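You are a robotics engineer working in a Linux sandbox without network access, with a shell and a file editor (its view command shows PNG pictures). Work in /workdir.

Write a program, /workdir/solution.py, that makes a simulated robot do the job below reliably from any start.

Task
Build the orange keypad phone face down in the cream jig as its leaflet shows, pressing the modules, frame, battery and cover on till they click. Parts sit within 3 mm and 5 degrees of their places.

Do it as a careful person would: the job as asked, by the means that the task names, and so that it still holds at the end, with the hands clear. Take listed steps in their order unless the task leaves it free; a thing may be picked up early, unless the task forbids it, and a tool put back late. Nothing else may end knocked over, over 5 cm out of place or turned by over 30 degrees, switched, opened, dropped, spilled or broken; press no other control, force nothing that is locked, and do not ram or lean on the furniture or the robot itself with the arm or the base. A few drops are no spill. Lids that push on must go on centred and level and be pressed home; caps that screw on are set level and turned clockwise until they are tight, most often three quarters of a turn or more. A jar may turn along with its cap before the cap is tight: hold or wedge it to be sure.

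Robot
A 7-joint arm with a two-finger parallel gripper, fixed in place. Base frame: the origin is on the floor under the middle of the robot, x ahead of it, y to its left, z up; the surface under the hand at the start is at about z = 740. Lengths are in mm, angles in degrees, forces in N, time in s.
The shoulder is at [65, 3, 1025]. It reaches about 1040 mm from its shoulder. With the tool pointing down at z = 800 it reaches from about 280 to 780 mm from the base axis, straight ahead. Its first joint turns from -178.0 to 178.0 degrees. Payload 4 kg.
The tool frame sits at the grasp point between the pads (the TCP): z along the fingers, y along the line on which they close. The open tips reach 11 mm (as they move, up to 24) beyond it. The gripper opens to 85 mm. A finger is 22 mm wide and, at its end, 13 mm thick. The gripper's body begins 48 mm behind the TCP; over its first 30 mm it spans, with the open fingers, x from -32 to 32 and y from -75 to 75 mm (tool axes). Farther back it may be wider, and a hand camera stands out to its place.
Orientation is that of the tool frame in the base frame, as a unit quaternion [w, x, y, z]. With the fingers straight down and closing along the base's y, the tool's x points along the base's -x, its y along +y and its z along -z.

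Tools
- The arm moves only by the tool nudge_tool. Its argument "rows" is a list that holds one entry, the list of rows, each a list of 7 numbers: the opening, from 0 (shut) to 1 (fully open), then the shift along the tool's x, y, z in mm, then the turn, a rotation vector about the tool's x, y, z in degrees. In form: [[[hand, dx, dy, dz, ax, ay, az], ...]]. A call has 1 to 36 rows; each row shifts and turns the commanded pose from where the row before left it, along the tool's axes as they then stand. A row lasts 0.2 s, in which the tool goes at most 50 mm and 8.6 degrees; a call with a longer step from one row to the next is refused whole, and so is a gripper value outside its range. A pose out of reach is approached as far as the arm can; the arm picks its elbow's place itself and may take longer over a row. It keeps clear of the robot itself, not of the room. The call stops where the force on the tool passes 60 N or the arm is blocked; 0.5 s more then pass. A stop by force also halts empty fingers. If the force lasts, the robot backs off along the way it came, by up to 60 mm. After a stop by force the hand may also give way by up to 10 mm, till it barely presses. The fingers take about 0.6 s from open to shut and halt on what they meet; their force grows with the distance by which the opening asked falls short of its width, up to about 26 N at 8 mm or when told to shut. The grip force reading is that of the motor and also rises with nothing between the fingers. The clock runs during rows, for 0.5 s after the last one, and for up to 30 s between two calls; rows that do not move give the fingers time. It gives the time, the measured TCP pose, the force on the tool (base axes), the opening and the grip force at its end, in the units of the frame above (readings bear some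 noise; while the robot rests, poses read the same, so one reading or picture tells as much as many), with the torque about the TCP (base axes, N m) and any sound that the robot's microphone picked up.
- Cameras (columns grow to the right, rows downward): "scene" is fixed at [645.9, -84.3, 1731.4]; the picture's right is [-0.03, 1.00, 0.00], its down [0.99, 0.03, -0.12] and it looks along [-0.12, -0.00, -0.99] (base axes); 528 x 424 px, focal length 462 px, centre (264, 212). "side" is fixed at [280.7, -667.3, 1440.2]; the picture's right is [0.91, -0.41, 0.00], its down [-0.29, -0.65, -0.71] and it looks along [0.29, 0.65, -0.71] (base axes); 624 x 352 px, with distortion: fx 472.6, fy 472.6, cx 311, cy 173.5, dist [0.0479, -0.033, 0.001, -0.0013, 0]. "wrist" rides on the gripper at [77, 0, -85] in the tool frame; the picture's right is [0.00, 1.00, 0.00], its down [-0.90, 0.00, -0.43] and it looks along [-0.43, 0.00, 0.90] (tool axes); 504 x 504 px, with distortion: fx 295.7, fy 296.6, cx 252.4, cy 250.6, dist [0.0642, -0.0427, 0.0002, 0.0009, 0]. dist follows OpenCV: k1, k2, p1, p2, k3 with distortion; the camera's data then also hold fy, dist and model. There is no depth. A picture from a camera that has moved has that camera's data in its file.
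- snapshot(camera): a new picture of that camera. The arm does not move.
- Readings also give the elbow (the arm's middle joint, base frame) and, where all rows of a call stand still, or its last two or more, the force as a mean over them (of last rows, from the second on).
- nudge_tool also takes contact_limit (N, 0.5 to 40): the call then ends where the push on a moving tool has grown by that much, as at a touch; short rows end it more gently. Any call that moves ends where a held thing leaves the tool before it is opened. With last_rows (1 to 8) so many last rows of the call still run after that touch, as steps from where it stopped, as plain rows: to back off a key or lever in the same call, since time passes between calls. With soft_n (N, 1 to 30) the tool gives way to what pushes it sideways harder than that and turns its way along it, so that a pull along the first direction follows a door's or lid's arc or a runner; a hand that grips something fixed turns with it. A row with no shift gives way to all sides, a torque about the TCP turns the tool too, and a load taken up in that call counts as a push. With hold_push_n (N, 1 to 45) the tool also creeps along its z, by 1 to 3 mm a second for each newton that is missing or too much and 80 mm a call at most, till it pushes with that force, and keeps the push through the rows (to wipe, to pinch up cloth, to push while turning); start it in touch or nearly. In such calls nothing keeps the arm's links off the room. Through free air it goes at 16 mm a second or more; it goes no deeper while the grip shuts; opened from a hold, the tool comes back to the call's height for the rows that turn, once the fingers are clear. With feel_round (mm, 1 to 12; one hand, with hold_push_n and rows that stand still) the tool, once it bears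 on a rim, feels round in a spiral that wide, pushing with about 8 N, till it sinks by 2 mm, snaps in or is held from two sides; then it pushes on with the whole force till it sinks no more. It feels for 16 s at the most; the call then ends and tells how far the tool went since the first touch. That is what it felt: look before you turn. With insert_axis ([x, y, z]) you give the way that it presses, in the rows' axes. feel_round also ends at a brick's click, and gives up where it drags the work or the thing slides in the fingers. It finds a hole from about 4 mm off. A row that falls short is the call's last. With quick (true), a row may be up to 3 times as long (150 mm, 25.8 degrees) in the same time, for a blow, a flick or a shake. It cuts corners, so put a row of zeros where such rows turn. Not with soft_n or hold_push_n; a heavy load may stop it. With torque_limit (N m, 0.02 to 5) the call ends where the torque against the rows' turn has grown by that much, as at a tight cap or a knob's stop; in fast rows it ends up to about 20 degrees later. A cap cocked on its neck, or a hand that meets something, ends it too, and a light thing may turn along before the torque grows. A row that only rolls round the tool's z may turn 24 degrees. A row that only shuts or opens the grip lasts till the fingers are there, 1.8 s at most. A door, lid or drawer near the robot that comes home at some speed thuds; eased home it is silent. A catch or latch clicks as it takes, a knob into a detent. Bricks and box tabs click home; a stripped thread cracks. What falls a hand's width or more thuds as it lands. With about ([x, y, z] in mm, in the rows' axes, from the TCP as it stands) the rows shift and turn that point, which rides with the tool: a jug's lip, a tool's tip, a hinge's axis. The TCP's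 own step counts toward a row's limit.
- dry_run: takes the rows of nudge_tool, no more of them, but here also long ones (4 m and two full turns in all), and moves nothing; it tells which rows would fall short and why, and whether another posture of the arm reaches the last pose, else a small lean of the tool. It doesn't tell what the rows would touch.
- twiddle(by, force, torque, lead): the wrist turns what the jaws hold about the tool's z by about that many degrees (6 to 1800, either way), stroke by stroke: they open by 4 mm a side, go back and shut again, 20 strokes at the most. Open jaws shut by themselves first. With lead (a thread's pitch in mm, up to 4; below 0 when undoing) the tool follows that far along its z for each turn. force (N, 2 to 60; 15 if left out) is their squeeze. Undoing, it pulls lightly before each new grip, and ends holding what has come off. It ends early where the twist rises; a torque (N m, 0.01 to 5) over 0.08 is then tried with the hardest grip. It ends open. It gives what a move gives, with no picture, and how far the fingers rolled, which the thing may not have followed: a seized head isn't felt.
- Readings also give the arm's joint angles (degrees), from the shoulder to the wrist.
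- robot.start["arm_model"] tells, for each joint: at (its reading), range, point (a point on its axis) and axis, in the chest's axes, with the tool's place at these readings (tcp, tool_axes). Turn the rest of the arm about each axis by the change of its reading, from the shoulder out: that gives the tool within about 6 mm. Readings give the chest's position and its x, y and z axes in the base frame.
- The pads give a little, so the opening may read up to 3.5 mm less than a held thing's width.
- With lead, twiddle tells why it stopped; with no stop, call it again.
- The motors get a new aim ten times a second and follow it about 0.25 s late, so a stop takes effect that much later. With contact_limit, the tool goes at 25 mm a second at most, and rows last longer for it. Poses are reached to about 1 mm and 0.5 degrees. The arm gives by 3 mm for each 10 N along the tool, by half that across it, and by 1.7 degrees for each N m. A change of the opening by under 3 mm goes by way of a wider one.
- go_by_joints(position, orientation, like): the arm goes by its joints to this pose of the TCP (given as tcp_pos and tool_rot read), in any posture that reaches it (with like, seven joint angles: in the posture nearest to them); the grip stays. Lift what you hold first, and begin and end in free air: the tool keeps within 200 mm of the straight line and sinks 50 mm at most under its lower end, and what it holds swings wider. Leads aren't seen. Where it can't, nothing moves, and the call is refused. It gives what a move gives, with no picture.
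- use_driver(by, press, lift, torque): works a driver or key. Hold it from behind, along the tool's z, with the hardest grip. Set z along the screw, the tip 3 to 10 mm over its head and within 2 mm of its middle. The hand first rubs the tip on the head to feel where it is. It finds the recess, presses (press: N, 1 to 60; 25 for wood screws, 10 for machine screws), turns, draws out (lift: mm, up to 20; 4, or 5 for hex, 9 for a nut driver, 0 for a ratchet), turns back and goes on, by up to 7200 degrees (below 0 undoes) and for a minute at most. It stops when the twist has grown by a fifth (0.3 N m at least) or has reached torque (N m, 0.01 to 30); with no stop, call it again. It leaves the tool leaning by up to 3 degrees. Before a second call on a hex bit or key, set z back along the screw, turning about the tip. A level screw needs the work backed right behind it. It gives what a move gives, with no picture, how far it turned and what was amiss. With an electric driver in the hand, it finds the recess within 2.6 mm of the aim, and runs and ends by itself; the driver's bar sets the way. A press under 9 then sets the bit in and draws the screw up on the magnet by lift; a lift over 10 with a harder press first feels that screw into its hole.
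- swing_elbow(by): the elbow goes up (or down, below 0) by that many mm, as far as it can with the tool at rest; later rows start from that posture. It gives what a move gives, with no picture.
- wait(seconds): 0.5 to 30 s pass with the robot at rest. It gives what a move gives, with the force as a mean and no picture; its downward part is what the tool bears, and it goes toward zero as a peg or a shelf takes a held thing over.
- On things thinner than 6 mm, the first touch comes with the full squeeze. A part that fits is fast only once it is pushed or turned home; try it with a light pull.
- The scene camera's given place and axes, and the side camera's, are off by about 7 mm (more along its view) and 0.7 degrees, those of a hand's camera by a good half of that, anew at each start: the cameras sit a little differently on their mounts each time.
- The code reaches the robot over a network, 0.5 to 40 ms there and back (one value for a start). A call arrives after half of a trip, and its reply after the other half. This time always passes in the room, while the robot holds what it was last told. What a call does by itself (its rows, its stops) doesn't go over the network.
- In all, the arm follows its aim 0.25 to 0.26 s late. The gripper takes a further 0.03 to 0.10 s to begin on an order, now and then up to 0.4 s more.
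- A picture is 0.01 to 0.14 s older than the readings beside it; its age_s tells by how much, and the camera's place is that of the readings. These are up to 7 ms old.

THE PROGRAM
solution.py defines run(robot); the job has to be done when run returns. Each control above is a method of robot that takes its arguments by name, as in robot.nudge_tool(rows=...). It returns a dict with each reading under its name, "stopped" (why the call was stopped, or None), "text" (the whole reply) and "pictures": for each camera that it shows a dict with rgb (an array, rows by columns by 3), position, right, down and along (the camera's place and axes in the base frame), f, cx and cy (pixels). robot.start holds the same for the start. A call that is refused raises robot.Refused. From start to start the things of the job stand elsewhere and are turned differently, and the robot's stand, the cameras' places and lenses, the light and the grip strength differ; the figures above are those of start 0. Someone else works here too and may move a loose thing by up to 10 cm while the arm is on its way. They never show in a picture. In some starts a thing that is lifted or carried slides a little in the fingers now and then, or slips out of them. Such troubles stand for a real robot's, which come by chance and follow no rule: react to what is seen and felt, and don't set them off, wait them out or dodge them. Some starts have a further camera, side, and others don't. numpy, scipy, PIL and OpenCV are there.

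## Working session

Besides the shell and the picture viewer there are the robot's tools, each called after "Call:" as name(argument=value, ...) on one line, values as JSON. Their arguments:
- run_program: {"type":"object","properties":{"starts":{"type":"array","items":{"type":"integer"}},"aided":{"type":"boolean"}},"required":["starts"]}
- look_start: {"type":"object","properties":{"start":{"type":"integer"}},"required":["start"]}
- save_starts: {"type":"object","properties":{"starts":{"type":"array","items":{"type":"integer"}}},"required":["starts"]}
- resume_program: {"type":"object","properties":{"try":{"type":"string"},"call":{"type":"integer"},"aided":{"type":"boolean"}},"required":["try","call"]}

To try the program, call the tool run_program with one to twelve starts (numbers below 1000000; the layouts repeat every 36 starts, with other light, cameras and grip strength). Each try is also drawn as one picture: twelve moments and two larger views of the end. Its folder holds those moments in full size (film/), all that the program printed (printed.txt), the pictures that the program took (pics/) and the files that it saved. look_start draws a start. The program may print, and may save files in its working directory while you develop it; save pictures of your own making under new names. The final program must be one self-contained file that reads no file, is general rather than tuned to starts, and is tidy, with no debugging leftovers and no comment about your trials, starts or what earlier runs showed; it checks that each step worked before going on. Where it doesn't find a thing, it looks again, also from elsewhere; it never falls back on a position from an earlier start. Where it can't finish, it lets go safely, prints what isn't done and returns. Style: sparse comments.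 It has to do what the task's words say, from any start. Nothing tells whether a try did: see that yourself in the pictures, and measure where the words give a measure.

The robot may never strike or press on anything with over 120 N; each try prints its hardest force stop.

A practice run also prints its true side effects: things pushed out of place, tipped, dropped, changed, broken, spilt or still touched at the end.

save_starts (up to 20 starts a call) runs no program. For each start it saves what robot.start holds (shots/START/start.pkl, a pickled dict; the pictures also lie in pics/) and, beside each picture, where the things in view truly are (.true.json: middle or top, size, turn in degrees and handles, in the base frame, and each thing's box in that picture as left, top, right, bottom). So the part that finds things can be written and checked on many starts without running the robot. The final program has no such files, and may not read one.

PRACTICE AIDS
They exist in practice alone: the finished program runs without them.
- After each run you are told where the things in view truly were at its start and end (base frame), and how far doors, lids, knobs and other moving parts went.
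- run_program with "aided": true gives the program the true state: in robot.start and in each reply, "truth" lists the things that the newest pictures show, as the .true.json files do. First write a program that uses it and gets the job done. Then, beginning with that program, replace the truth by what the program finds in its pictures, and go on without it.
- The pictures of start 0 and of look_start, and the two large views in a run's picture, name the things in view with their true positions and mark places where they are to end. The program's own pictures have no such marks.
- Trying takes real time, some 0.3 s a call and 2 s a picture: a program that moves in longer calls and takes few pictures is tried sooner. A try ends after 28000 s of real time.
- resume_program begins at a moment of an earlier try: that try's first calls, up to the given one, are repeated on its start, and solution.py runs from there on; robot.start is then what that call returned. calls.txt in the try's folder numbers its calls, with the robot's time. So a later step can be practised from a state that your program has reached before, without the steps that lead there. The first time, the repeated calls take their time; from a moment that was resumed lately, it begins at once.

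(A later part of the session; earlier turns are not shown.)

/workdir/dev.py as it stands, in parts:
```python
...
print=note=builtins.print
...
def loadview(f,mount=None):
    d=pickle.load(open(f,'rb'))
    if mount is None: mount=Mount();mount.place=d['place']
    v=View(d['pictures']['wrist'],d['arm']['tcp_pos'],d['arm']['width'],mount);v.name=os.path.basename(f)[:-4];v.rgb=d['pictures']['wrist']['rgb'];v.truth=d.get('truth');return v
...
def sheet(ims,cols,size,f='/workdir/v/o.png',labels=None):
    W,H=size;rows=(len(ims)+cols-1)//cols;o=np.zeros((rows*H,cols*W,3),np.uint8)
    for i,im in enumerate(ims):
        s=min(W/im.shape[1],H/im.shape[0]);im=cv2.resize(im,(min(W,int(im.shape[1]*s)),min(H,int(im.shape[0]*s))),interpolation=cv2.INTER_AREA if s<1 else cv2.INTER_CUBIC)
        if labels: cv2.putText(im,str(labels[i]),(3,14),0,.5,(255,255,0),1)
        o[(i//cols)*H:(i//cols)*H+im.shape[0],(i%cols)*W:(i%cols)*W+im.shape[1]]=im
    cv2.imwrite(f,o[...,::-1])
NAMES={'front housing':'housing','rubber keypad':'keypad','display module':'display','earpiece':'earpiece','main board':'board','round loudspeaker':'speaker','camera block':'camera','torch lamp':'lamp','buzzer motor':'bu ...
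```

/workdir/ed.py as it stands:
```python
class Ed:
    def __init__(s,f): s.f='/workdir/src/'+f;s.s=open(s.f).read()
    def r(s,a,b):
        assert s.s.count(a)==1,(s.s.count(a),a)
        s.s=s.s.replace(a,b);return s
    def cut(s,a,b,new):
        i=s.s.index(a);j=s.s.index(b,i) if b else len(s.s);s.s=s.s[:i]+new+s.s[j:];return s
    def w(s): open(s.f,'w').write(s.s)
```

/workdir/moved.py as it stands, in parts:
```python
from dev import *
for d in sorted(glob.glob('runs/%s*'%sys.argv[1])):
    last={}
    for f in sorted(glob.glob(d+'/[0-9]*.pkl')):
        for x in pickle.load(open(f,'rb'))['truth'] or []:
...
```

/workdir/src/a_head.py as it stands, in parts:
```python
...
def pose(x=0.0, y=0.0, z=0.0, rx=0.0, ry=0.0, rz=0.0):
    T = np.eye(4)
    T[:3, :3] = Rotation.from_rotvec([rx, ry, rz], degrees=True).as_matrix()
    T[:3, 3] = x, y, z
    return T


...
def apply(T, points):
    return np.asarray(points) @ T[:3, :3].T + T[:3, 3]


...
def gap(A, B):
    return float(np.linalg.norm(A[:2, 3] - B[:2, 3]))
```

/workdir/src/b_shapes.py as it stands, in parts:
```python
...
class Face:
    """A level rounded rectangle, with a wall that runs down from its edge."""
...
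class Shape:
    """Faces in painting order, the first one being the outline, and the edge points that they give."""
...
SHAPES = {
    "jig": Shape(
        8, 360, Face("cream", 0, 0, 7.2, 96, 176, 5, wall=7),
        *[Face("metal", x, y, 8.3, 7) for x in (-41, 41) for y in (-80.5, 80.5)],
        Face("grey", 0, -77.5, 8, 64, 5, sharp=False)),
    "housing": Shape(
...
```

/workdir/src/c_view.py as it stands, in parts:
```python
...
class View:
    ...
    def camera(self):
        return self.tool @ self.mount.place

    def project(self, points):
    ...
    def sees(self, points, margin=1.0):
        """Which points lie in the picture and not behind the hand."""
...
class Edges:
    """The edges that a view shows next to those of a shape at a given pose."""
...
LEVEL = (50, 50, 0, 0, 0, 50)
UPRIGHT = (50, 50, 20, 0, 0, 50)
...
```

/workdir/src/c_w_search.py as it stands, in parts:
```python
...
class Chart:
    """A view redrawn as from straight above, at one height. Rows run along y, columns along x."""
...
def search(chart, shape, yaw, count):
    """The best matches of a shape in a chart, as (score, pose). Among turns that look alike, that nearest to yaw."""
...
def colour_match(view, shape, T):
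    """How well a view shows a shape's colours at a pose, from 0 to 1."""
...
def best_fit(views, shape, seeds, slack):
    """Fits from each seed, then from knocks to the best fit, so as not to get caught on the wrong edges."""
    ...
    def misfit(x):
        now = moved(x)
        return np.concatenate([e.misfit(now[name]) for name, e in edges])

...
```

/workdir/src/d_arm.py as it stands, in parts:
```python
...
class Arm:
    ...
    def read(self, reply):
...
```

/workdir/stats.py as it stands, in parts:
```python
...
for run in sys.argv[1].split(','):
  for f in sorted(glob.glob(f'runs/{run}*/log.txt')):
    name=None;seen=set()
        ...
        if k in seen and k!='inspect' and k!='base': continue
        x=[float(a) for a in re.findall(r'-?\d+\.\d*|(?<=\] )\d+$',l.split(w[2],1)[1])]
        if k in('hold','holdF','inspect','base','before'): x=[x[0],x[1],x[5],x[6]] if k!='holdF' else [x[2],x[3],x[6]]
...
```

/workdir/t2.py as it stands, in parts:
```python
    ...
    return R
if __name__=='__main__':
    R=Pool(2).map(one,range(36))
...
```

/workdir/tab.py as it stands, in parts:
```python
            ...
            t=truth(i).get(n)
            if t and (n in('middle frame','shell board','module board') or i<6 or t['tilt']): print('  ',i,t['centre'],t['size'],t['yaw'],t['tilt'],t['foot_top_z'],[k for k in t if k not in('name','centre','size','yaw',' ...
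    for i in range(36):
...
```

```bash
cd /workdir && cat > drops.py <<'E'
from dev import *
import re,ast
def cases(run):
    out=[]
    for d in sorted(glob.glob('runs/%s*'%run)):
        c=None
        for l in open(d+'/log.txt'):
            w=l.split()
            if w[2]=='==': c={'d':d,'name':w[3],'high':[],'close':[],'how':''};out.append(c)
            elif w[2] in('dropped','REAL'): c['how']=' '.join(w[2:6]) if w[2]=='dropped' else 'REAL '+' '.join(w[4:12])
            elif w[2]=='HIGH': c['high'].append(d+'/'+w[1][1:]+'.pkl')
            elif w[2]=='CLOSE': c['close'].append(d+'/'+w[1][1:]+'.pkl')
            elif w[2]=='truth': c['truth']=ast.literal_eval(l[l.index('{'):])
            elif w[2]=='last': c['last']=[float(x) for x in re.findall(r'-?\d+\.\d*',l.split('last')[1])]
    return [c for c in out if c['close']]
if __name__=='__main__':
    C=sorted(cases(sys.argv[1]),key=lambda c:c['name']);ims=[];lab=[]
    for i,c in enumerate(C):
        t=c['truth'];print(i,c['d'][-2:],c['name'],c['how'],t['centre'],t['yaw'],t['tilt'],t['foot_top_z'],'last',c['last'][:2])
        if t['tilt']>3:
          for f in c['close']:
            v=loadview(f);u=v.project(np.array(t['centre'])).astype(int)
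            ims.append(v.rgb[max(u[1]-45,0):u[1]+45,max(u[0]-45,0):u[0]+45]);lab.append('%d %s %d'%(i,c['name'][:4],t['tilt']))
    sheet(ims,8,(240,240),labels=lab)
E
python drops.py 027
```

```text
0 39 buzzer dropped buzzer 45 1 [732.0, -33.0, 748.0] -100.0 0 [745.0, 750.0] last [637.94, 21.6]
1 53 buzzer dropped buzzer 0 3 [682.0, -135.0, 748.0] -102.0 0 [745.0, 750.0] last [581.95, -76.01]
2 55 buzzer dropped buzzer 45 5 [690.0, -87.0, 743.0] -90.0 0 [740.0, 745.0] last [589.07, -30.44]
3 58 buzzer dropped buzzer 25 3 [642.0, -162.0, 748.0] -97.0 180 [745.0, 750.0] last [534.34, -83.15]
4 59 buzzer dropped buzzer 25 4 [677.0, -59.0, 743.0] -93.0 0 [740.0, 745.0] last [572.89, 23.44]
5 62 buzzer dropped buzzer 0 2 [726.0, -70.0, 748.0] -95.0 0 [745.0, 750.0] last [638.17, 10.25]
6 64 buzzer dropped buzzer 0 0 [744.0, -145.0, 755.0] -92.0 0 [752.0, 757.0] last [678.86, -81.55]
7 39 camera dropped camera 45 1 [685.0, -59.0, 749.0] -21.0 0 [745.0, 753.0] last [656.87, 18.67]
8 53 camera dropped camera 45 2 [687.0, -166.0, 751.0] -113.0 90 [745.0, 757.0] last [672.08, -77.32]
9 55 camera dropped camera 25 4 [758.0, -122.0, 749.0] -88.0 0 [745.0, 753.0] last [675.67, -25.15]
10 58 camera dropped camera 25 1 [636.0, -218.0, 749.0] -133.0 180 [745.0, 753.0] last [624.98, -129.43]
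11 59 camera REAL the arm stopped: stopped in row 6: the [679.0, -164.0, 756.0] -81.0 0 [752.0, 760.0] last [682.82, -165.41]
12 62 camera dropped camera 45 1 [713.0, -95.0, 749.0] -42.0 180 [745.0, 753.0] last [721.16, -23.85]
13 64 camera dropped camera 0 4 [721.0, -129.0, 749.0] -83.0 0 [745.0, 753.0] last [714.81, -17.38]
14 39 earpiece dropped earpiece 0 1 [656.0, -25.0, 747.0] -47.0 0 [745.0, 749.0] last [631.46, 69.48]
15 53 earpiece dropped earpiece 45 1 [715.0, -155.0, 752.0] 127.0 49 [744.0, 760.0] last [668.54, -70.14]
16 55 earpiece dropped earpiece 0 1 [721.0, -135.0, 749.0] -92.0 90 [745.0, 753.0] last [679.12, -35.07]
17 58 earpiece dropped earpiece 0 0 [626.0, -189.0, 747.0] -92.0 180 [745.0, 749.0] last [618.1, -94.97]
18 59 earpiece dropped earpiece 0 2 [655.0, -59.0, 742.0] -87.0 0 [740.0, 744.0] last [668.29, 20.36]
19 62 earpiece dropped earpiece 0 0 [692.0, -86.0, 754.0] -86.0 0 [752.0, 756.0] last [711.96, 3.72]
20 64 earpiece dropped earpiece 25 0 [693.0, -148.0, 754.0] -75.0 0 [752.0, 756.0] last [712.07, -56.71]
21 39 lamp dropped lamp 0 3 [683.0, -92.0, 749.0] -93.0 0 [745.0, 753.0] last [637.88, 20.56]
22 t4 lamp dropped lamp 25 1 [644.0, -297.0, 749.0] -10.0 0 [745.0, 753.0] last [625.7, -221.9]
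23 53 lamp dropped lamp 0 4 [684.0, -195.0, 749.0] -90.0 0 [745.0, 753.0] last [666.76, -88.4]
24 55 lamp dropped lamp 25 4 [743.0, -199.0, 752.0] -140.0 90 [743.0, 761.0] last [684.83, -69.72]
25 58 lamp dropped lamp 0 0 [636.0, -296.0, 756.0] -90.0 0 [752.0, 760.0] last [627.09, -204.81]
26 59 lamp dropped lamp 45 3 [689.0, -176.0, 752.0] 114.0 90 [743.0, 761.0] last [670.53, -53.25]
27 62 lamp dropped lamp 45 0 [737.0, -216.0, 749.0] 155.0 180 [745.0, 753.0] last [720.69, -104.91]
28 64 lamp dropped lamp 45 0 [751.0, -276.0, 749.0] 166.0 180 [745.0, 753.0] last [725.95, -163.46]
29 39 speaker dropped speaker 0 0 [629.0, -28.0, 755.0] -102.0 0 [752.0, 759.0] last [600.15, 58.57]
30 t4 speaker dropped speaker 0 0 [546.0, -246.0, 755.0] -91.0 0 [752.0, 759.0] last [574.95, -157.81]
31 53 speaker dropped speaker 0 1 [613.0, -163.0, 755.0] -96.0 0 [752.0, 759.0] last [640.38, -73.55]
32 55 speaker dropped speaker 25 2 [645.0, -127.0, 748.0] -93.0 180 [745.0, 752.0] last [646.03, -28.26]
33 58 speaker dropped speaker 45 0 [804.0, -199.0, 752.0] 169.0 90 [735.0, 769.0] last [579.9, -110.14]
34 59 speaker dropped speaker 0 2 [598.0, -100.0, 748.0] -90.0 0 [745.0, 752.0] last [632.51, 8.34]
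35 62 speaker dropped speaker 0 1 [636.0, -97.0, 755.0] -91.0 0 [752.0, 759.0] last [679.83, 6.55]
36 64 speaker dropped speaker 45 1 [652.0, -143.0, 748.0] -146.0 0 [745.0, 752.0] last [675.39, -58.34]
```

View /workdir/v/o.png

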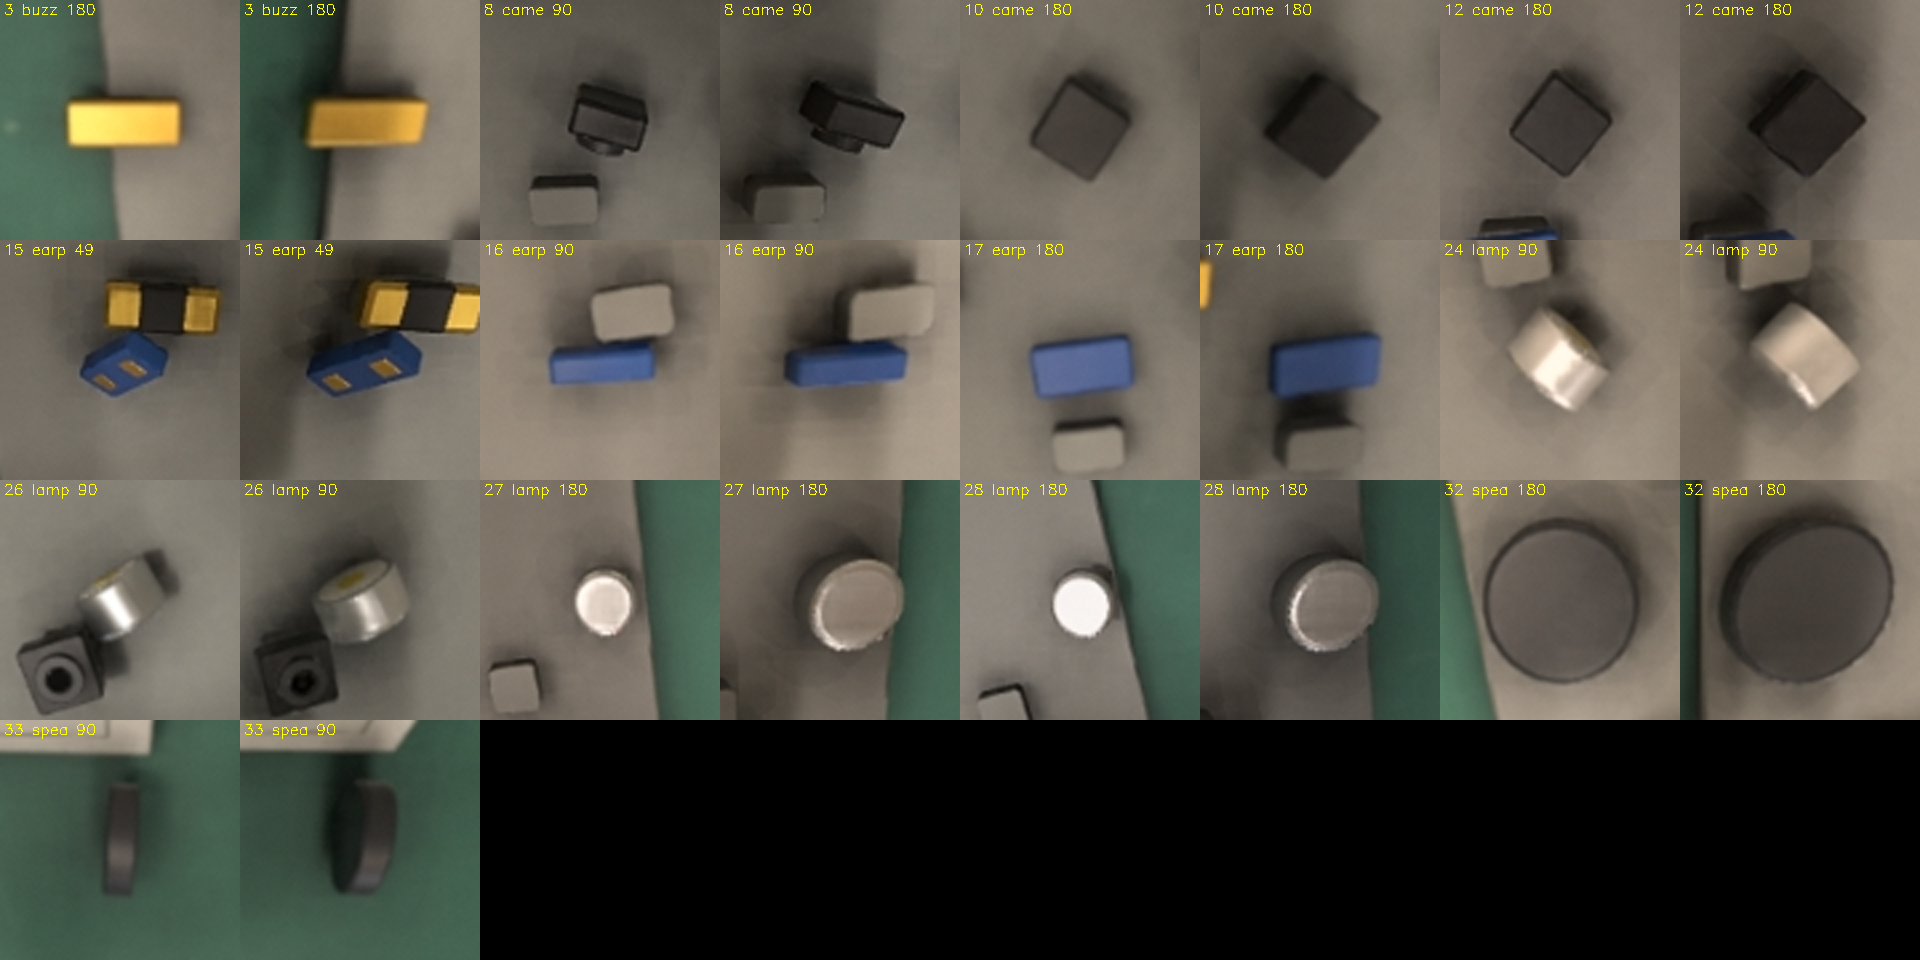

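```bash
cd /workdir && cat > moved2.py <<'E'
from dev import *
for run in sys.argv[1].split(','):
  for d in sorted(glob.glob('runs/%s*'%run)):
    if not os.path.exists(d+'/log.txt'): continue
    cur={};name='frame'
    for l in open(d+'/log.txt'):
        w=l.split()
        if w[2]=='==': name=w[3]
        cur.setdefault(w[1][1:],set()).add(name)
    last={}
    for f in sorted(glob.glob(d+'/[0-9]*.pkl')):
        for x in pickle.load(open(f,'rb')).get('truth') or []:
            n=NAMES.get(x['name'],x['name']);k=f[-7:-4]
            s=(x['centre'],x['yaw'],x['tilt'])
            if n in last and np.abs(np.subtract(s[0],last[n][0][0])).max()>4:
                busy=set().union(*[cur.get('%03d'%i,set()) for i in range(int(last[n][1])-2,int(k)+1)])
                if n not in busy and not (n=='frame' and int(k)<30): print(d[5:],n,last[n][1],'->',k,last[n][0],s,busy)
            last[n]=s,k
E
python moved2.py 017,018,019,020,021,022,025
cat > t6.py <<'E'
from dev import *
ims=[]
fs=sorted(glob.glob('runs/025_start56/[0-9]*.pkl'))
for f in fs[-8:]:
    v=loadview(f);print(f,v.tool[:3,3])
v=loadview(fs[-4]);c=Chart(v,752,0.4,v.camera[:3,3],170);ims.append(c.image.clip(0,255).astype(np.uint8))
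v=loadview(fs[-11]);c=Chart(v,752,0.4,v.camera[:3,3],170);ims.append(c.image.clip(0,255).astype(np.uint8))
for im in ims:
    for k in range(0,im.shape[0],50): im[k,:8]=255
    for k in range(0,im.shape[1],50): im[:8,k]=255
    print(im.shape)
o=np.zeros((900,1800,3),np.uint8)
for i,im in enumerate(ims): o[:im.shape[0],i*900:i*900+im.shape[1]]=im[:900,:900]
cv2.imwrite('v/o.png',o[...,::-1])
E
python t6.py
```

```text
022_start53 camera 092 -> 093 ([700.0, -219.0, 756.0], -78.0, 0) ([701.0, -225.0, 752.0], -87.0, 54) {'buzzer'}
025_start63 power bank sleeve 012 -> 013 ([685.0, 345.0, 781.0], -87.0, 0) ([687.0, 352.0, 781.0], -81.0, 0) {'frame'}
025_start63 power bank sleeve 014 -> 015 ([687.0, 352.0, 781.0], -81.0, 0) ([688.0, 358.0, 781.0], -77.0, 0) {'frame'}
025_start64 earpiece 046 -> 047 ([694.0, -148.0, 754.0], -81.0, 0) ([692.0, -155.0, 754.0], -79.0, 1) {'display'}
025_start64 speaker 046 -> 047 ([635.0, -166.0, 755.0], -86.0, 0) ([633.0, -176.0, 755.0], -84.0, 0) {'display'}
025_start64 camera 046 -> 047 ([727.0, -201.0, 756.0], -80.0, 0) ([725.0, -212.0, 756.0], -79.0, 0) {'display'}
025_start64 lamp 046 -> 047 ([730.0, -253.0, 756.0], -86.0, 0) ([728.0, -266.0, 756.0], -88.0, 0) {'display'}
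025_start64 buzzer 046 -> 047 ([743.0, -145.0, 755.0], -91.0, 0) ([740.0, -158.0, 755.0], -90.0, 0) {'display'}
025_start64 battery 046 -> 047 ([650.0, -246.0, 757.0], -82.0, 0) ([648.0, -264.0, 757.0], -86.0, 0) {'display'}
025_start64 module board 046 -> 047 ([657.0, -205.0, 746.0], -86.0, 0) ([655.0, -219.0, 746.0], -85.0, 0) {'display'}
025_start64 earpiece 049 -> 050 ([692.0, -155.0, 754.0], -79.0, 1) ([699.0, -157.0, 749.0], -59.0, 90) {'display'}
runs/025_start56/076.pkl [ 562.7 -295.8  793.6]
runs/025_start56/077.pkl [545.8 -65.7 802. ]
runs/025_start56/078.pkl [520.4 -62.8 830.4]
runs/025_start56/079.pkl [630.1  65.8 823.9]
runs/025_start56/080.pkl [633.8   7.9 823.2]
runs/025_start56/081.pkl [674.   65.4 783.9]
runs/025_start56/082.pkl [563.2 -65.3 798.1]
runs/025_start56/083.pkl [521.1 -62.2 836.8]
(832, 577, 3)
(832, 577, 3)
```

View /workdir/v/o.png

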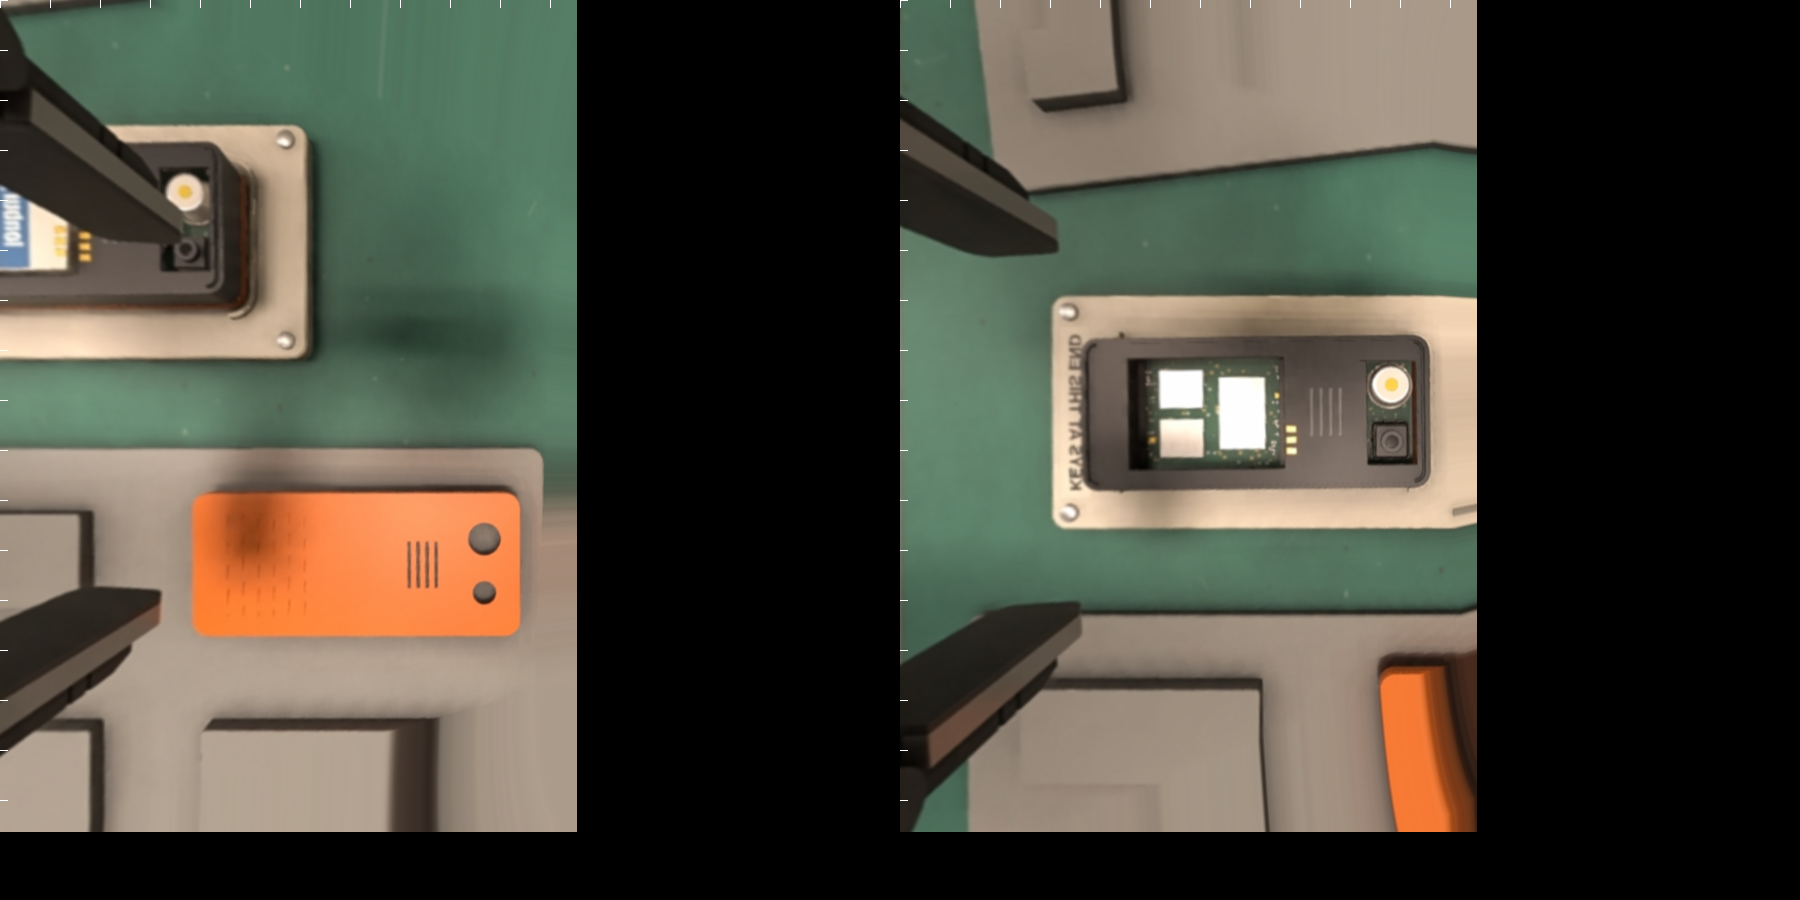

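```bash
cd /workdir && cat > t6.py <<'E'
from dev import *
ims=[]
def ch(f):
    v=loadview(f);c=Chart(v,752,0.4,v.camera[:3,3],170)
    g=np.dstack([*np.meshgrid(c.low[0]+0.4*np.arange(c.image.shape[1]),c.low[1]+0.4*np.arange(c.image.shape[0])),np.full(c.image.shape[:2],752)])
    im=(c.image*v.sees(g)[...,None]).clip(0,255).astype(np.uint8).copy()
    for x in v.truth or []:
        pass
    for n,T in N.items():
        for s,col in((1,(0,255,255)),(.7,(255,0,255))):
            p=(apply(T,SHAPES[n].corners[[0,2,6,4]]*s)[:,:2]-c.low)/0.4
            cv2.polylines(im,[np.int32(p*16)],True,col,1,cv2.LINE_AA,4)
    return im
d='runs/025_start56/'
N={NAMES[x['name']]:pose(*x['centre'][:2],752,rz=x['yaw']) for k in('001','002','003','004','005','006') for x in pickle.load(open(d+k+'.pkl','rb'))['truth'] if x['name'] in NAMES and 'frame' not in x['name']}
import re
L=open(d+'log.txt').read()
ks=[re.search(r'p(\d+)   measured %s'%n,L).group(1) for n in('board','battery','lamp')]
ims=[ch(d+k+'.pkl') for k in ks]
o=np.zeros((850,1900,3),np.uint8)
for i,im in enumerate(ims): im=im[:850,:630];o[:im.shape[0],i*630:i*630+im.shape[1]]=im
cv2.imwrite('v/o.png',o[...,::-1])
for d in sorted(glob.glob('runs/02[25]*')):
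    P=[tuple(x['centre']) for f in sorted(glob.glob(d+'/0[01]*.pkl'))[:12] for x in pickle.load(open(f,'rb'))['truth'] or [] if 'frame' in x['name']]
    if len(set(P))>1: print(d,P[0],P[-1])
E
python t6.py
```

```text
(no output)
```

View /workdir/v/o.png

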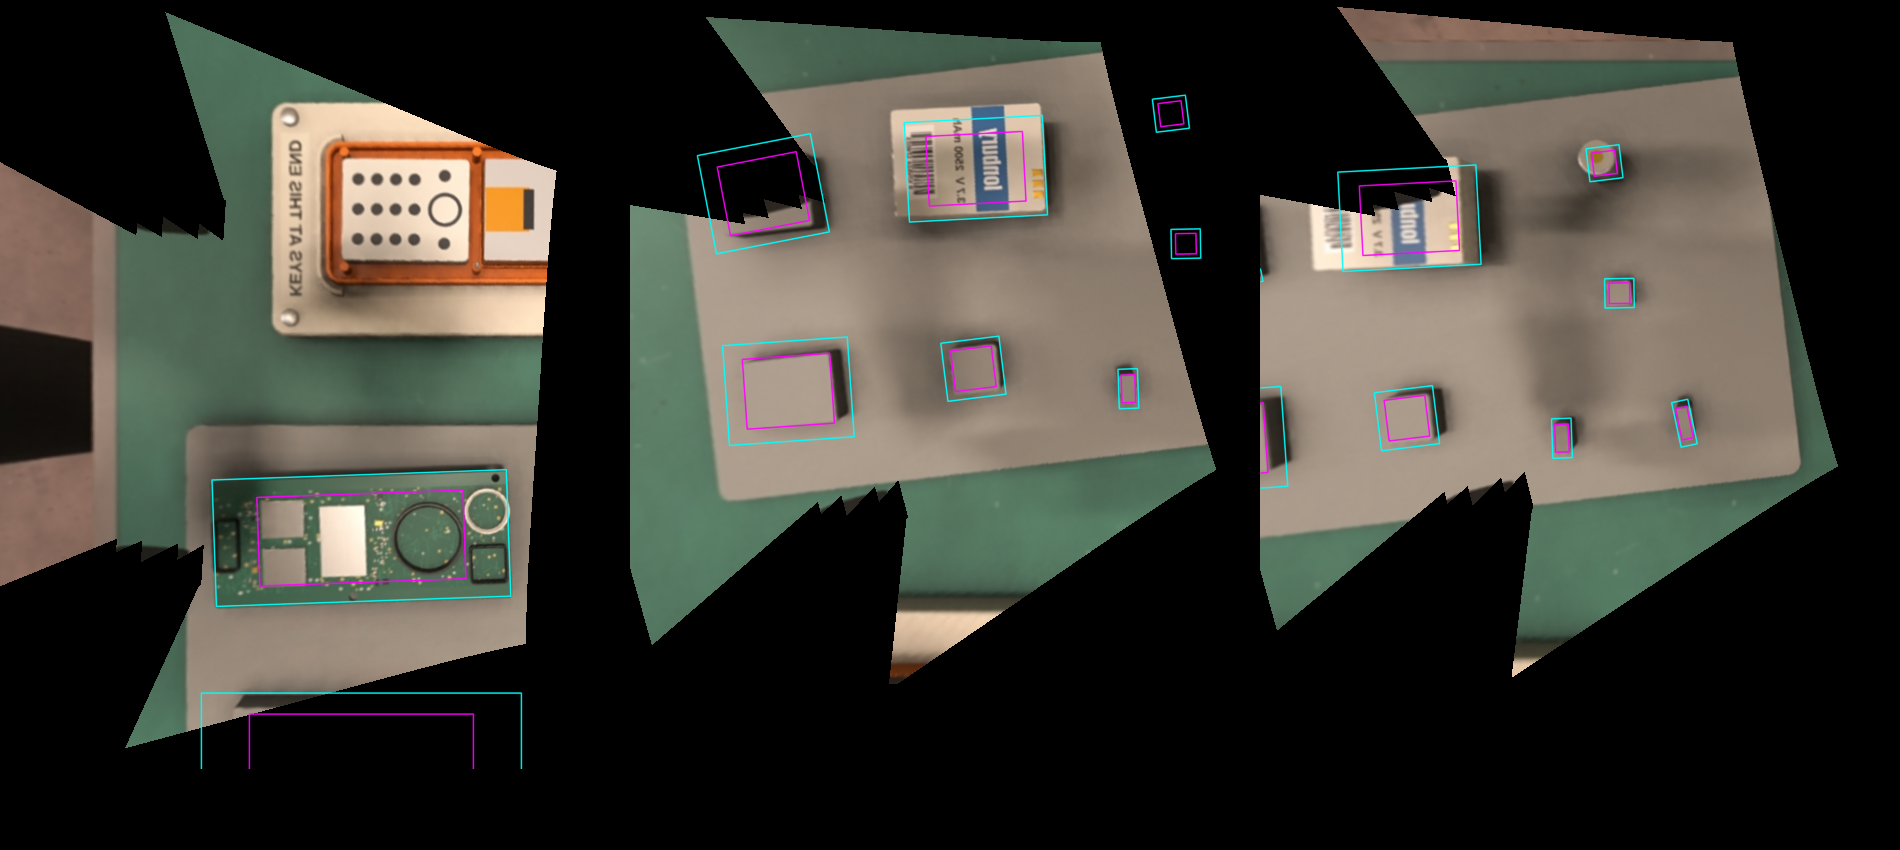

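```bash
cd /workdir && cp -r src src_bak5 && python - <<'E'
from ed import Ed
Ed('b_shapes.py').r('''# The frame when it lies upside down.
UNDERSIDE = Shape(
    12.2, 360, Face("smoke", 0, 0, 12.2, 56, 128, 7, wall=12),
    Face("hole", 0, 17.9, 1, 41, 57.2), Face("hole", 0, -50, 1, 37.6, 18),
    *[Face("smoke", 0, y, 7.2, 42, 4) for y in (-10.1, 45.6)])
FLIP = pose(z=12.2, rx=180)
''','''UNDERSIDE = Shape(
    12.2, 360, Face("smoke", 0, 0, 12.2, 56, 128, 7, wall=12),
    Face("hole", 0, 17.9, 1, 41, 57.2), Face("hole", 0, -50, 1, 37.6, 18),
    *[Face("smoke", 0, y, 7.2, 42, 4) for y in (-10.1, 45.6)])
FLIP = pose(z=12.2, rx=180)
# How parts look when they lie upside down, and on their sides.
UPSET = {
    "frame": [UNDERSIDE],
    "earpiece": [Shape(4, 180, Face("blue", 0, 0, 4, 15.8, 7.8, 1, wall=4)),
                 Shape(8, 180, Face("blue", 0, 0, 8, 15.8, 4, wall=8))],
    "speaker": [Shape(7, 0, Face("dark", 0, 0, 6.8, 23.6, wall=4.5)),
                Shape(24, 180, Face("dark", 0, 0, 17, 23.4, 5, wall=8))],
    "buzzer": [Shape(5, 180, Face("gold", 0, 0, 5, 18.2, 6.8, 1, wall=4)),
               Shape(7, 180, Face("gold", 0, 0, 7, 18.2, 4.3, wall=7), Face("dark", 0, 0, 7, 7.1, 4.5, sharp=False))],
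    "camera": [Shape(8, 90, Face("dark", 0, 0, 8, 11.8, 11.8, 1, wall=5.5)),
               Shape(12, 180, Face("dark", 0, 0, 12, 11.8, 5.6, wall=12))],
    "lamp": [Shape(8, 0, Face("silver", 0, 0, 8, 13.6, wall=7)),
             Shape(14, 180, Face("silver", 0, 0, 10, 13.6, 7.8, wall=5))],
}
''').w()
Ed('c_w_search.py').r('''def sightings(''','''def marks_show(views, shape, T):
    """Whether the views show the marks on a shape's top, which tell that it lies right side up."""
    found = [Edges(view, shape, T, 2) for view in views]
    marks = np.concatenate([(e.weight * (np.abs(e.misfit(T)) < 1))[e.owner > 0] for e in found])
    return marks.sum() / max(len(marks), 1)


def sightings(''').w()
E
cat > t7.py <<'E'
from drops import *
C=sorted(cases('027'),key=lambda c:c['name'])
for i,c in enumerate(C):
    t=c['truth'];n=c['name'];V=[loadview(f) for f in c['close']];g=np.array(t['centre']);row=[]
    for sh in [SHAPES[n]]+UPSET[n]:
        found=sorted([x for v in V for x in sightings(v,sh,746,LEVEL,-90,g+[3,-3,0])],key=lambda x:-x[0])
        found=[x for x in found if gap(x[1],pose(*g))<8]
        if not found: row.append('-');continue
        T,a=best_fit(V,sh,[x[1] for x in found],UPRIGHT)
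        row.append('m%.2f a%.2f c%.2f e(%.1f %.1f) z%.1f'%(found[0][0],a,max(colour_match(v,sh,T) for v in V),*(T[:2,3]-g[:2]),T[2,3])+(' K%.2f'%marks_show(V,sh,T) if sh is SHAPES[n] else ''))
    print(i,n[:4],t['tilt'],t['foot_top_z'][0],' | '.join(row))
E
python t7.py
```

```text
0 buzz 0 745.0 m0.55 a0.76 c0.62 e(0.2 0.1) z745.5 K0.80 | m0.39 a0.79 c0.47 e(-2.1 -5.2) z738.9 | m0.41 a0.77 c0.58 e(-0.5 -1.0) z746.6
1 buzz 0 745.0 m0.78 a0.86 c0.87 e(0.8 0.3) z745.4 K0.98 | m0.42 a0.73 c0.55 e(-0.6 -0.3) z741.7 | m0.51 a0.65 c0.68 e(-3.3 -4.4) z734.9
2 buzz 0 740.0 m0.61 a0.63 c0.83 e(-1.7 0.7) z729.4 K0.60 | m0.40 a0.71 c0.57 e(-2.2 -4.6) z728.1 | m0.50 a0.71 c0.69 e(1.0 -1.4) z743.9
3 buzz 180 745.0 m0.27 a0.54 c0.44 e(-4.3 -7.2) z729.3 K0.40 | m0.64 a0.76 c0.72 e(-3.0 0.3) z732.1 | m0.29 a0.67 c0.32 e(2.1 0.9) z754.3
4 buzz 0 740.0 m0.54 a0.85 c0.86 e(0.4 -0.4) z740.0 K0.86 | m0.36 a0.76 c0.57 e(-0.7 -1.0) z736.3 | m0.40 a0.65 c0.49 e(0.5 -1.8) z743.4
5 buzz 0 745.0 m0.82 a0.86 c0.87 e(0.7 0.5) z745.6 K0.95 | m0.42 a0.80 c0.59 e(0.3 0.5) z744.6 | m0.56 a0.77 c0.88 e(-0.8 0.6) z742.5
6 buzz 0 752.0 m0.57 a0.80 c0.85 e(0.4 0.1) z752.0 K0.83 | m0.30 a0.77 c0.47 e(-0.6 -0.7) z749.5 | m0.54 a0.90 c0.84 e(-1.3 0.2) z749.2
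7 came 0 745.0 m0.50 a0.95 c0.58 e(0.5 -0.6) z745.1 K0.84 | m0.54 a1.00 c0.56 e(0.5 -0.6) z742.8 | m0.28 a0.62 c0.59 e(5.1 -2.0) z744.1
8 came 90 745.0 m0.44 a0.44 c0.86 e(0.7 -1.4) z747.7 K0.27 | m0.56 a0.60 c0.88 e(1.1 -1.3) z742.7 | m0.63 a0.81 c0.90 e(0.8 -1.2) z744.2
9 came 0 745.0 m0.71 a0.94 c0.80 e(0.8 0.3) z745.3 K0.73 | m0.70 a0.93 c0.78 e(0.8 0.2) z742.8 | -
10 came 180 745.0 m0.61 a0.46 c0.91 e(-0.5 0.4) z746.4 K0.00 | m0.76 a0.75 c0.92 e(-1.0 0.7) z743.6 | m0.43 a0.49 c0.92 e(1.7 -2.4) z738.6
11 came 0 752.0 m0.75 a0.85 c0.99 e(0.4 0.4) z752.5 K0.76 | m0.77 a0.79 c0.98 e(-2.2 1.2) z742.7 | m0.42 a0.60 c0.97 e(-0.9 -1.4) z741.3
12 came 180 745.0 m0.64 a0.61 c0.92 e(0.0 0.3) z747.7 K0.00 | m0.87 a0.89 c0.93 e(-0.0 0.3) z745.2 | m0.50 a0.61 c0.94 e(-2.0 -2.3) z740.2
13 came 0 745.0 m0.80 a0.94 c0.98 e(0.5 0.7) z745.6 K0.62 | m0.71 a0.97 c0.98 e(0.5 0.8) z743.2 | m0.44 a0.71 c0.97 e(-1.9 -4.5) z727.9
14 earp 0 745.0 m0.58 a0.87 c0.63 e(0.0 0.7) z746.7 K0.70 | m0.37 a0.93 c0.37 e(0.1 0.8) z747.2 | m0.24 a0.87 c0.36 e(-0.8 -0.7) z743.3
15 earp 49 744.0 m0.28 a0.36 c0.53 e(3.9 -1.0) z749.9 K0.37 | m0.34 a0.56 c0.52 e(2.7 0.7) z753.2 | m0.30 a0.51 c0.56 e(3.3 -1.4) z749.4
16 earp 90 745.0 m0.17 a0.39 c0.41 e(-1.0 0.0) z748.5 K0.02 | m0.35 a0.65 c0.08 e(6.4 -0.5) z753.7 | m0.75 a0.74 c0.94 e(-0.2 0.0) z744.9
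17 earp 180 745.0 m0.44 a0.62 c0.64 e(0.1 0.4) z745.5 K0.00 | m0.91 a0.96 c0.92 e(-0.4 -0.3) z743.8 | m0.48 a0.57 c0.13 e(4.4 -0.5) z736.4
18 earp 0 740.0 - | - | -
19 earp 0 752.0 m0.74 a0.90 c0.87 e(0.1 0.5) z752.5 K1.00 | m0.44 a0.80 c0.52 e(-0.9 0.6) z749.2 | m0.37 a0.63 c0.08 e(5.6 0.5) z747.2
20 earp 0 752.0 m0.51 a0.91 c0.65 e(0.2 -0.1) z752.7 K1.00 | m0.44 a0.84 c0.46 e(0.1 -0.1) z752.9 | m0.29 a0.60 c0.42 e(-0.6 -0.3) z749.1
21 lamp 0 745.0 m0.65 a0.96 c0.63 e(0.1 -0.3) z746.4 K1.00 | m0.29 a0.61 c0.30 e(-0.4 -0.7) z745.0 | m0.17 a0.54 c0.29 e(-0.3 1.9) z745.8
22 lamp 0 745.0 m0.82 a0.93 c0.88 e(-0.3 -0.2) z745.3 K1.00 | m0.63 a0.57 c0.74 e(-0.1 -0.0) z745.1 | m0.30 a0.49 c0.69 e(-2.0 -1.6) z731.2
23 lamp 0 745.0 m0.91 a1.00 c0.92 e(-0.6 -0.7) z744.3 K1.00 | m0.51 a0.81 c0.61 e(-0.5 -0.6) z743.8 | m0.29 a0.51 c0.55 e(-0.1 1.5) z744.0
24 lamp 90 743.0 m0.19 a0.37 c0.41 e(-0.3 1.4) z746.6 K0.04 | m0.31 a0.50 c0.52 e(-0.5 -1.0) z733.2 | m0.45 a0.63 c0.68 e(1.1 -0.3) z744.9
25 lamp 0 752.0 m0.82 a0.88 c0.89 e(0.1 0.1) z751.7 K1.00 | m0.46 a0.56 c0.49 e(-2.6 0.9) z743.0 | m0.29 a0.43 c0.55 e(1.6 -0.3) z748.7
26 lamp 90 743.0 m0.10 a0.40 c0.18 e(0.2 -3.2) z730.4 K0.20 | m0.24 a0.47 c0.49 e(1.4 0.8) z747.4 | m0.28 a0.67 c0.49 e(0.4 0.4) z743.5
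27 lamp 180 745.0 m0.41 a0.45 c0.72 e(0.5 -1.0) z745.0 K0.00 | m0.63 a0.79 c0.70 e(1.2 0.6) z747.5 | m0.39 a0.63 c0.68 e(1.0 -0.7) z745.0
28 lamp 180 745.0 m0.38 a0.41 c0.70 e(0.1 -0.3) z744.5 K0.00 | m0.70 a0.83 c0.72 e(0.8 1.0) z746.8 | m0.43 a0.45 c0.63 e(0.4 2.5) z738.9
29 spea 0 752.0 m0.53 a0.88 c0.59 e(0.1 -0.3) z752.3 K1.00 | m0.42 a0.85 c0.48 e(0.3 -0.2) z752.9 | -
30 spea 0 752.0 m0.69 a0.76 c0.97 e(0.1 -0.4) z752.0 K1.00 | m0.63 a0.68 c0.88 e(-1.3 -0.3) z749.4 | -
31 spea 0 752.0 m0.91 a0.92 c0.96 e(-0.3 0.2) z752.2 K1.00 | m0.72 a0.88 c0.81 e(-0.1 0.3) z752.8 | m0.40 a0.41 c0.74 e(-4.8 -14.1) z732.6
32 spea 180 745.0 m0.37 a0.40 c0.95 e(0.3 0.2) z747.6 K0.00 | m0.88 a0.79 c0.95 e(0.2 0.1) z744.8 | -
33 spea 90 735.0 m0.10 a0.33 c0.58 e(6.1 -0.8) z731.0 K0.15 | m0.15 a0.33 c0.57 e(-0.5 -6.4) z733.2 | m0.34 a0.55 c0.67 e(-1.0 0.7) z728.4
34 spea 0 745.0 m0.86 a0.81 c0.97 e(0.4 0.5) z745.7 K1.00 | m0.80 a0.82 c0.85 e(0.5 0.7) z746.2 | -
35 spea 0 752.0 m0.73 a0.91 c0.92 e(-0.0 -0.1) z752.3 K1.00 | m0.64 a0.81 c0.80 e(-1.2 -0.1) z749.6 | -
36 spea 0 745.0 m0.87 a0.90 c0.97 e(-0.2 -0.6) z745.2 K1.00 | m0.65 a0.83 c0.85 e(-0.1 -0.5) z743.0 | -
```

```bash
cd /workdir && cat > t6.py <<'E'
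from drops import *
C=sorted(cases('027'),key=lambda c:c['name']);c=C[18]
ims=[]
for f in c['high']+c['close']:
    v=loadview(f);ims.append(v.rgb);print([x for x in v.truth if x['name']=='earpiece'])
sheet(ims,4,(480,480))
E
python t6.py
```

```text
[{'name': 'earpiece', 'centre': [655.0, -59.0, 742.0], 'size': [16.0, 8.0, 4.0], 'yaw': -87.0, 'tilt': 0, 'foot_top_z': [740.0, 744.0]}]
[{'name': 'earpiece', 'centre': [655.0, -59.0, 742.0], 'size': [16.0, 8.0, 4.0], 'yaw': -87.0, 'tilt': 0, 'foot_top_z': [740.0, 744.0]}]
[{'name': 'earpiece', 'centre': [602.0, -57.0, 742.0], 'size': [16.0, 8.0, 4.0], 'yaw': -83.0, 'tilt': 0, 'foot_top_z': [740.0, 744.0]}]
[{'name': 'earpiece', 'centre': [602.0, -57.0, 742.0], 'size': [16.0, 8.0, 4.0], 'yaw': -83.0, 'tilt': 0, 'foot_top_z': [740.0, 744.0]}]
```

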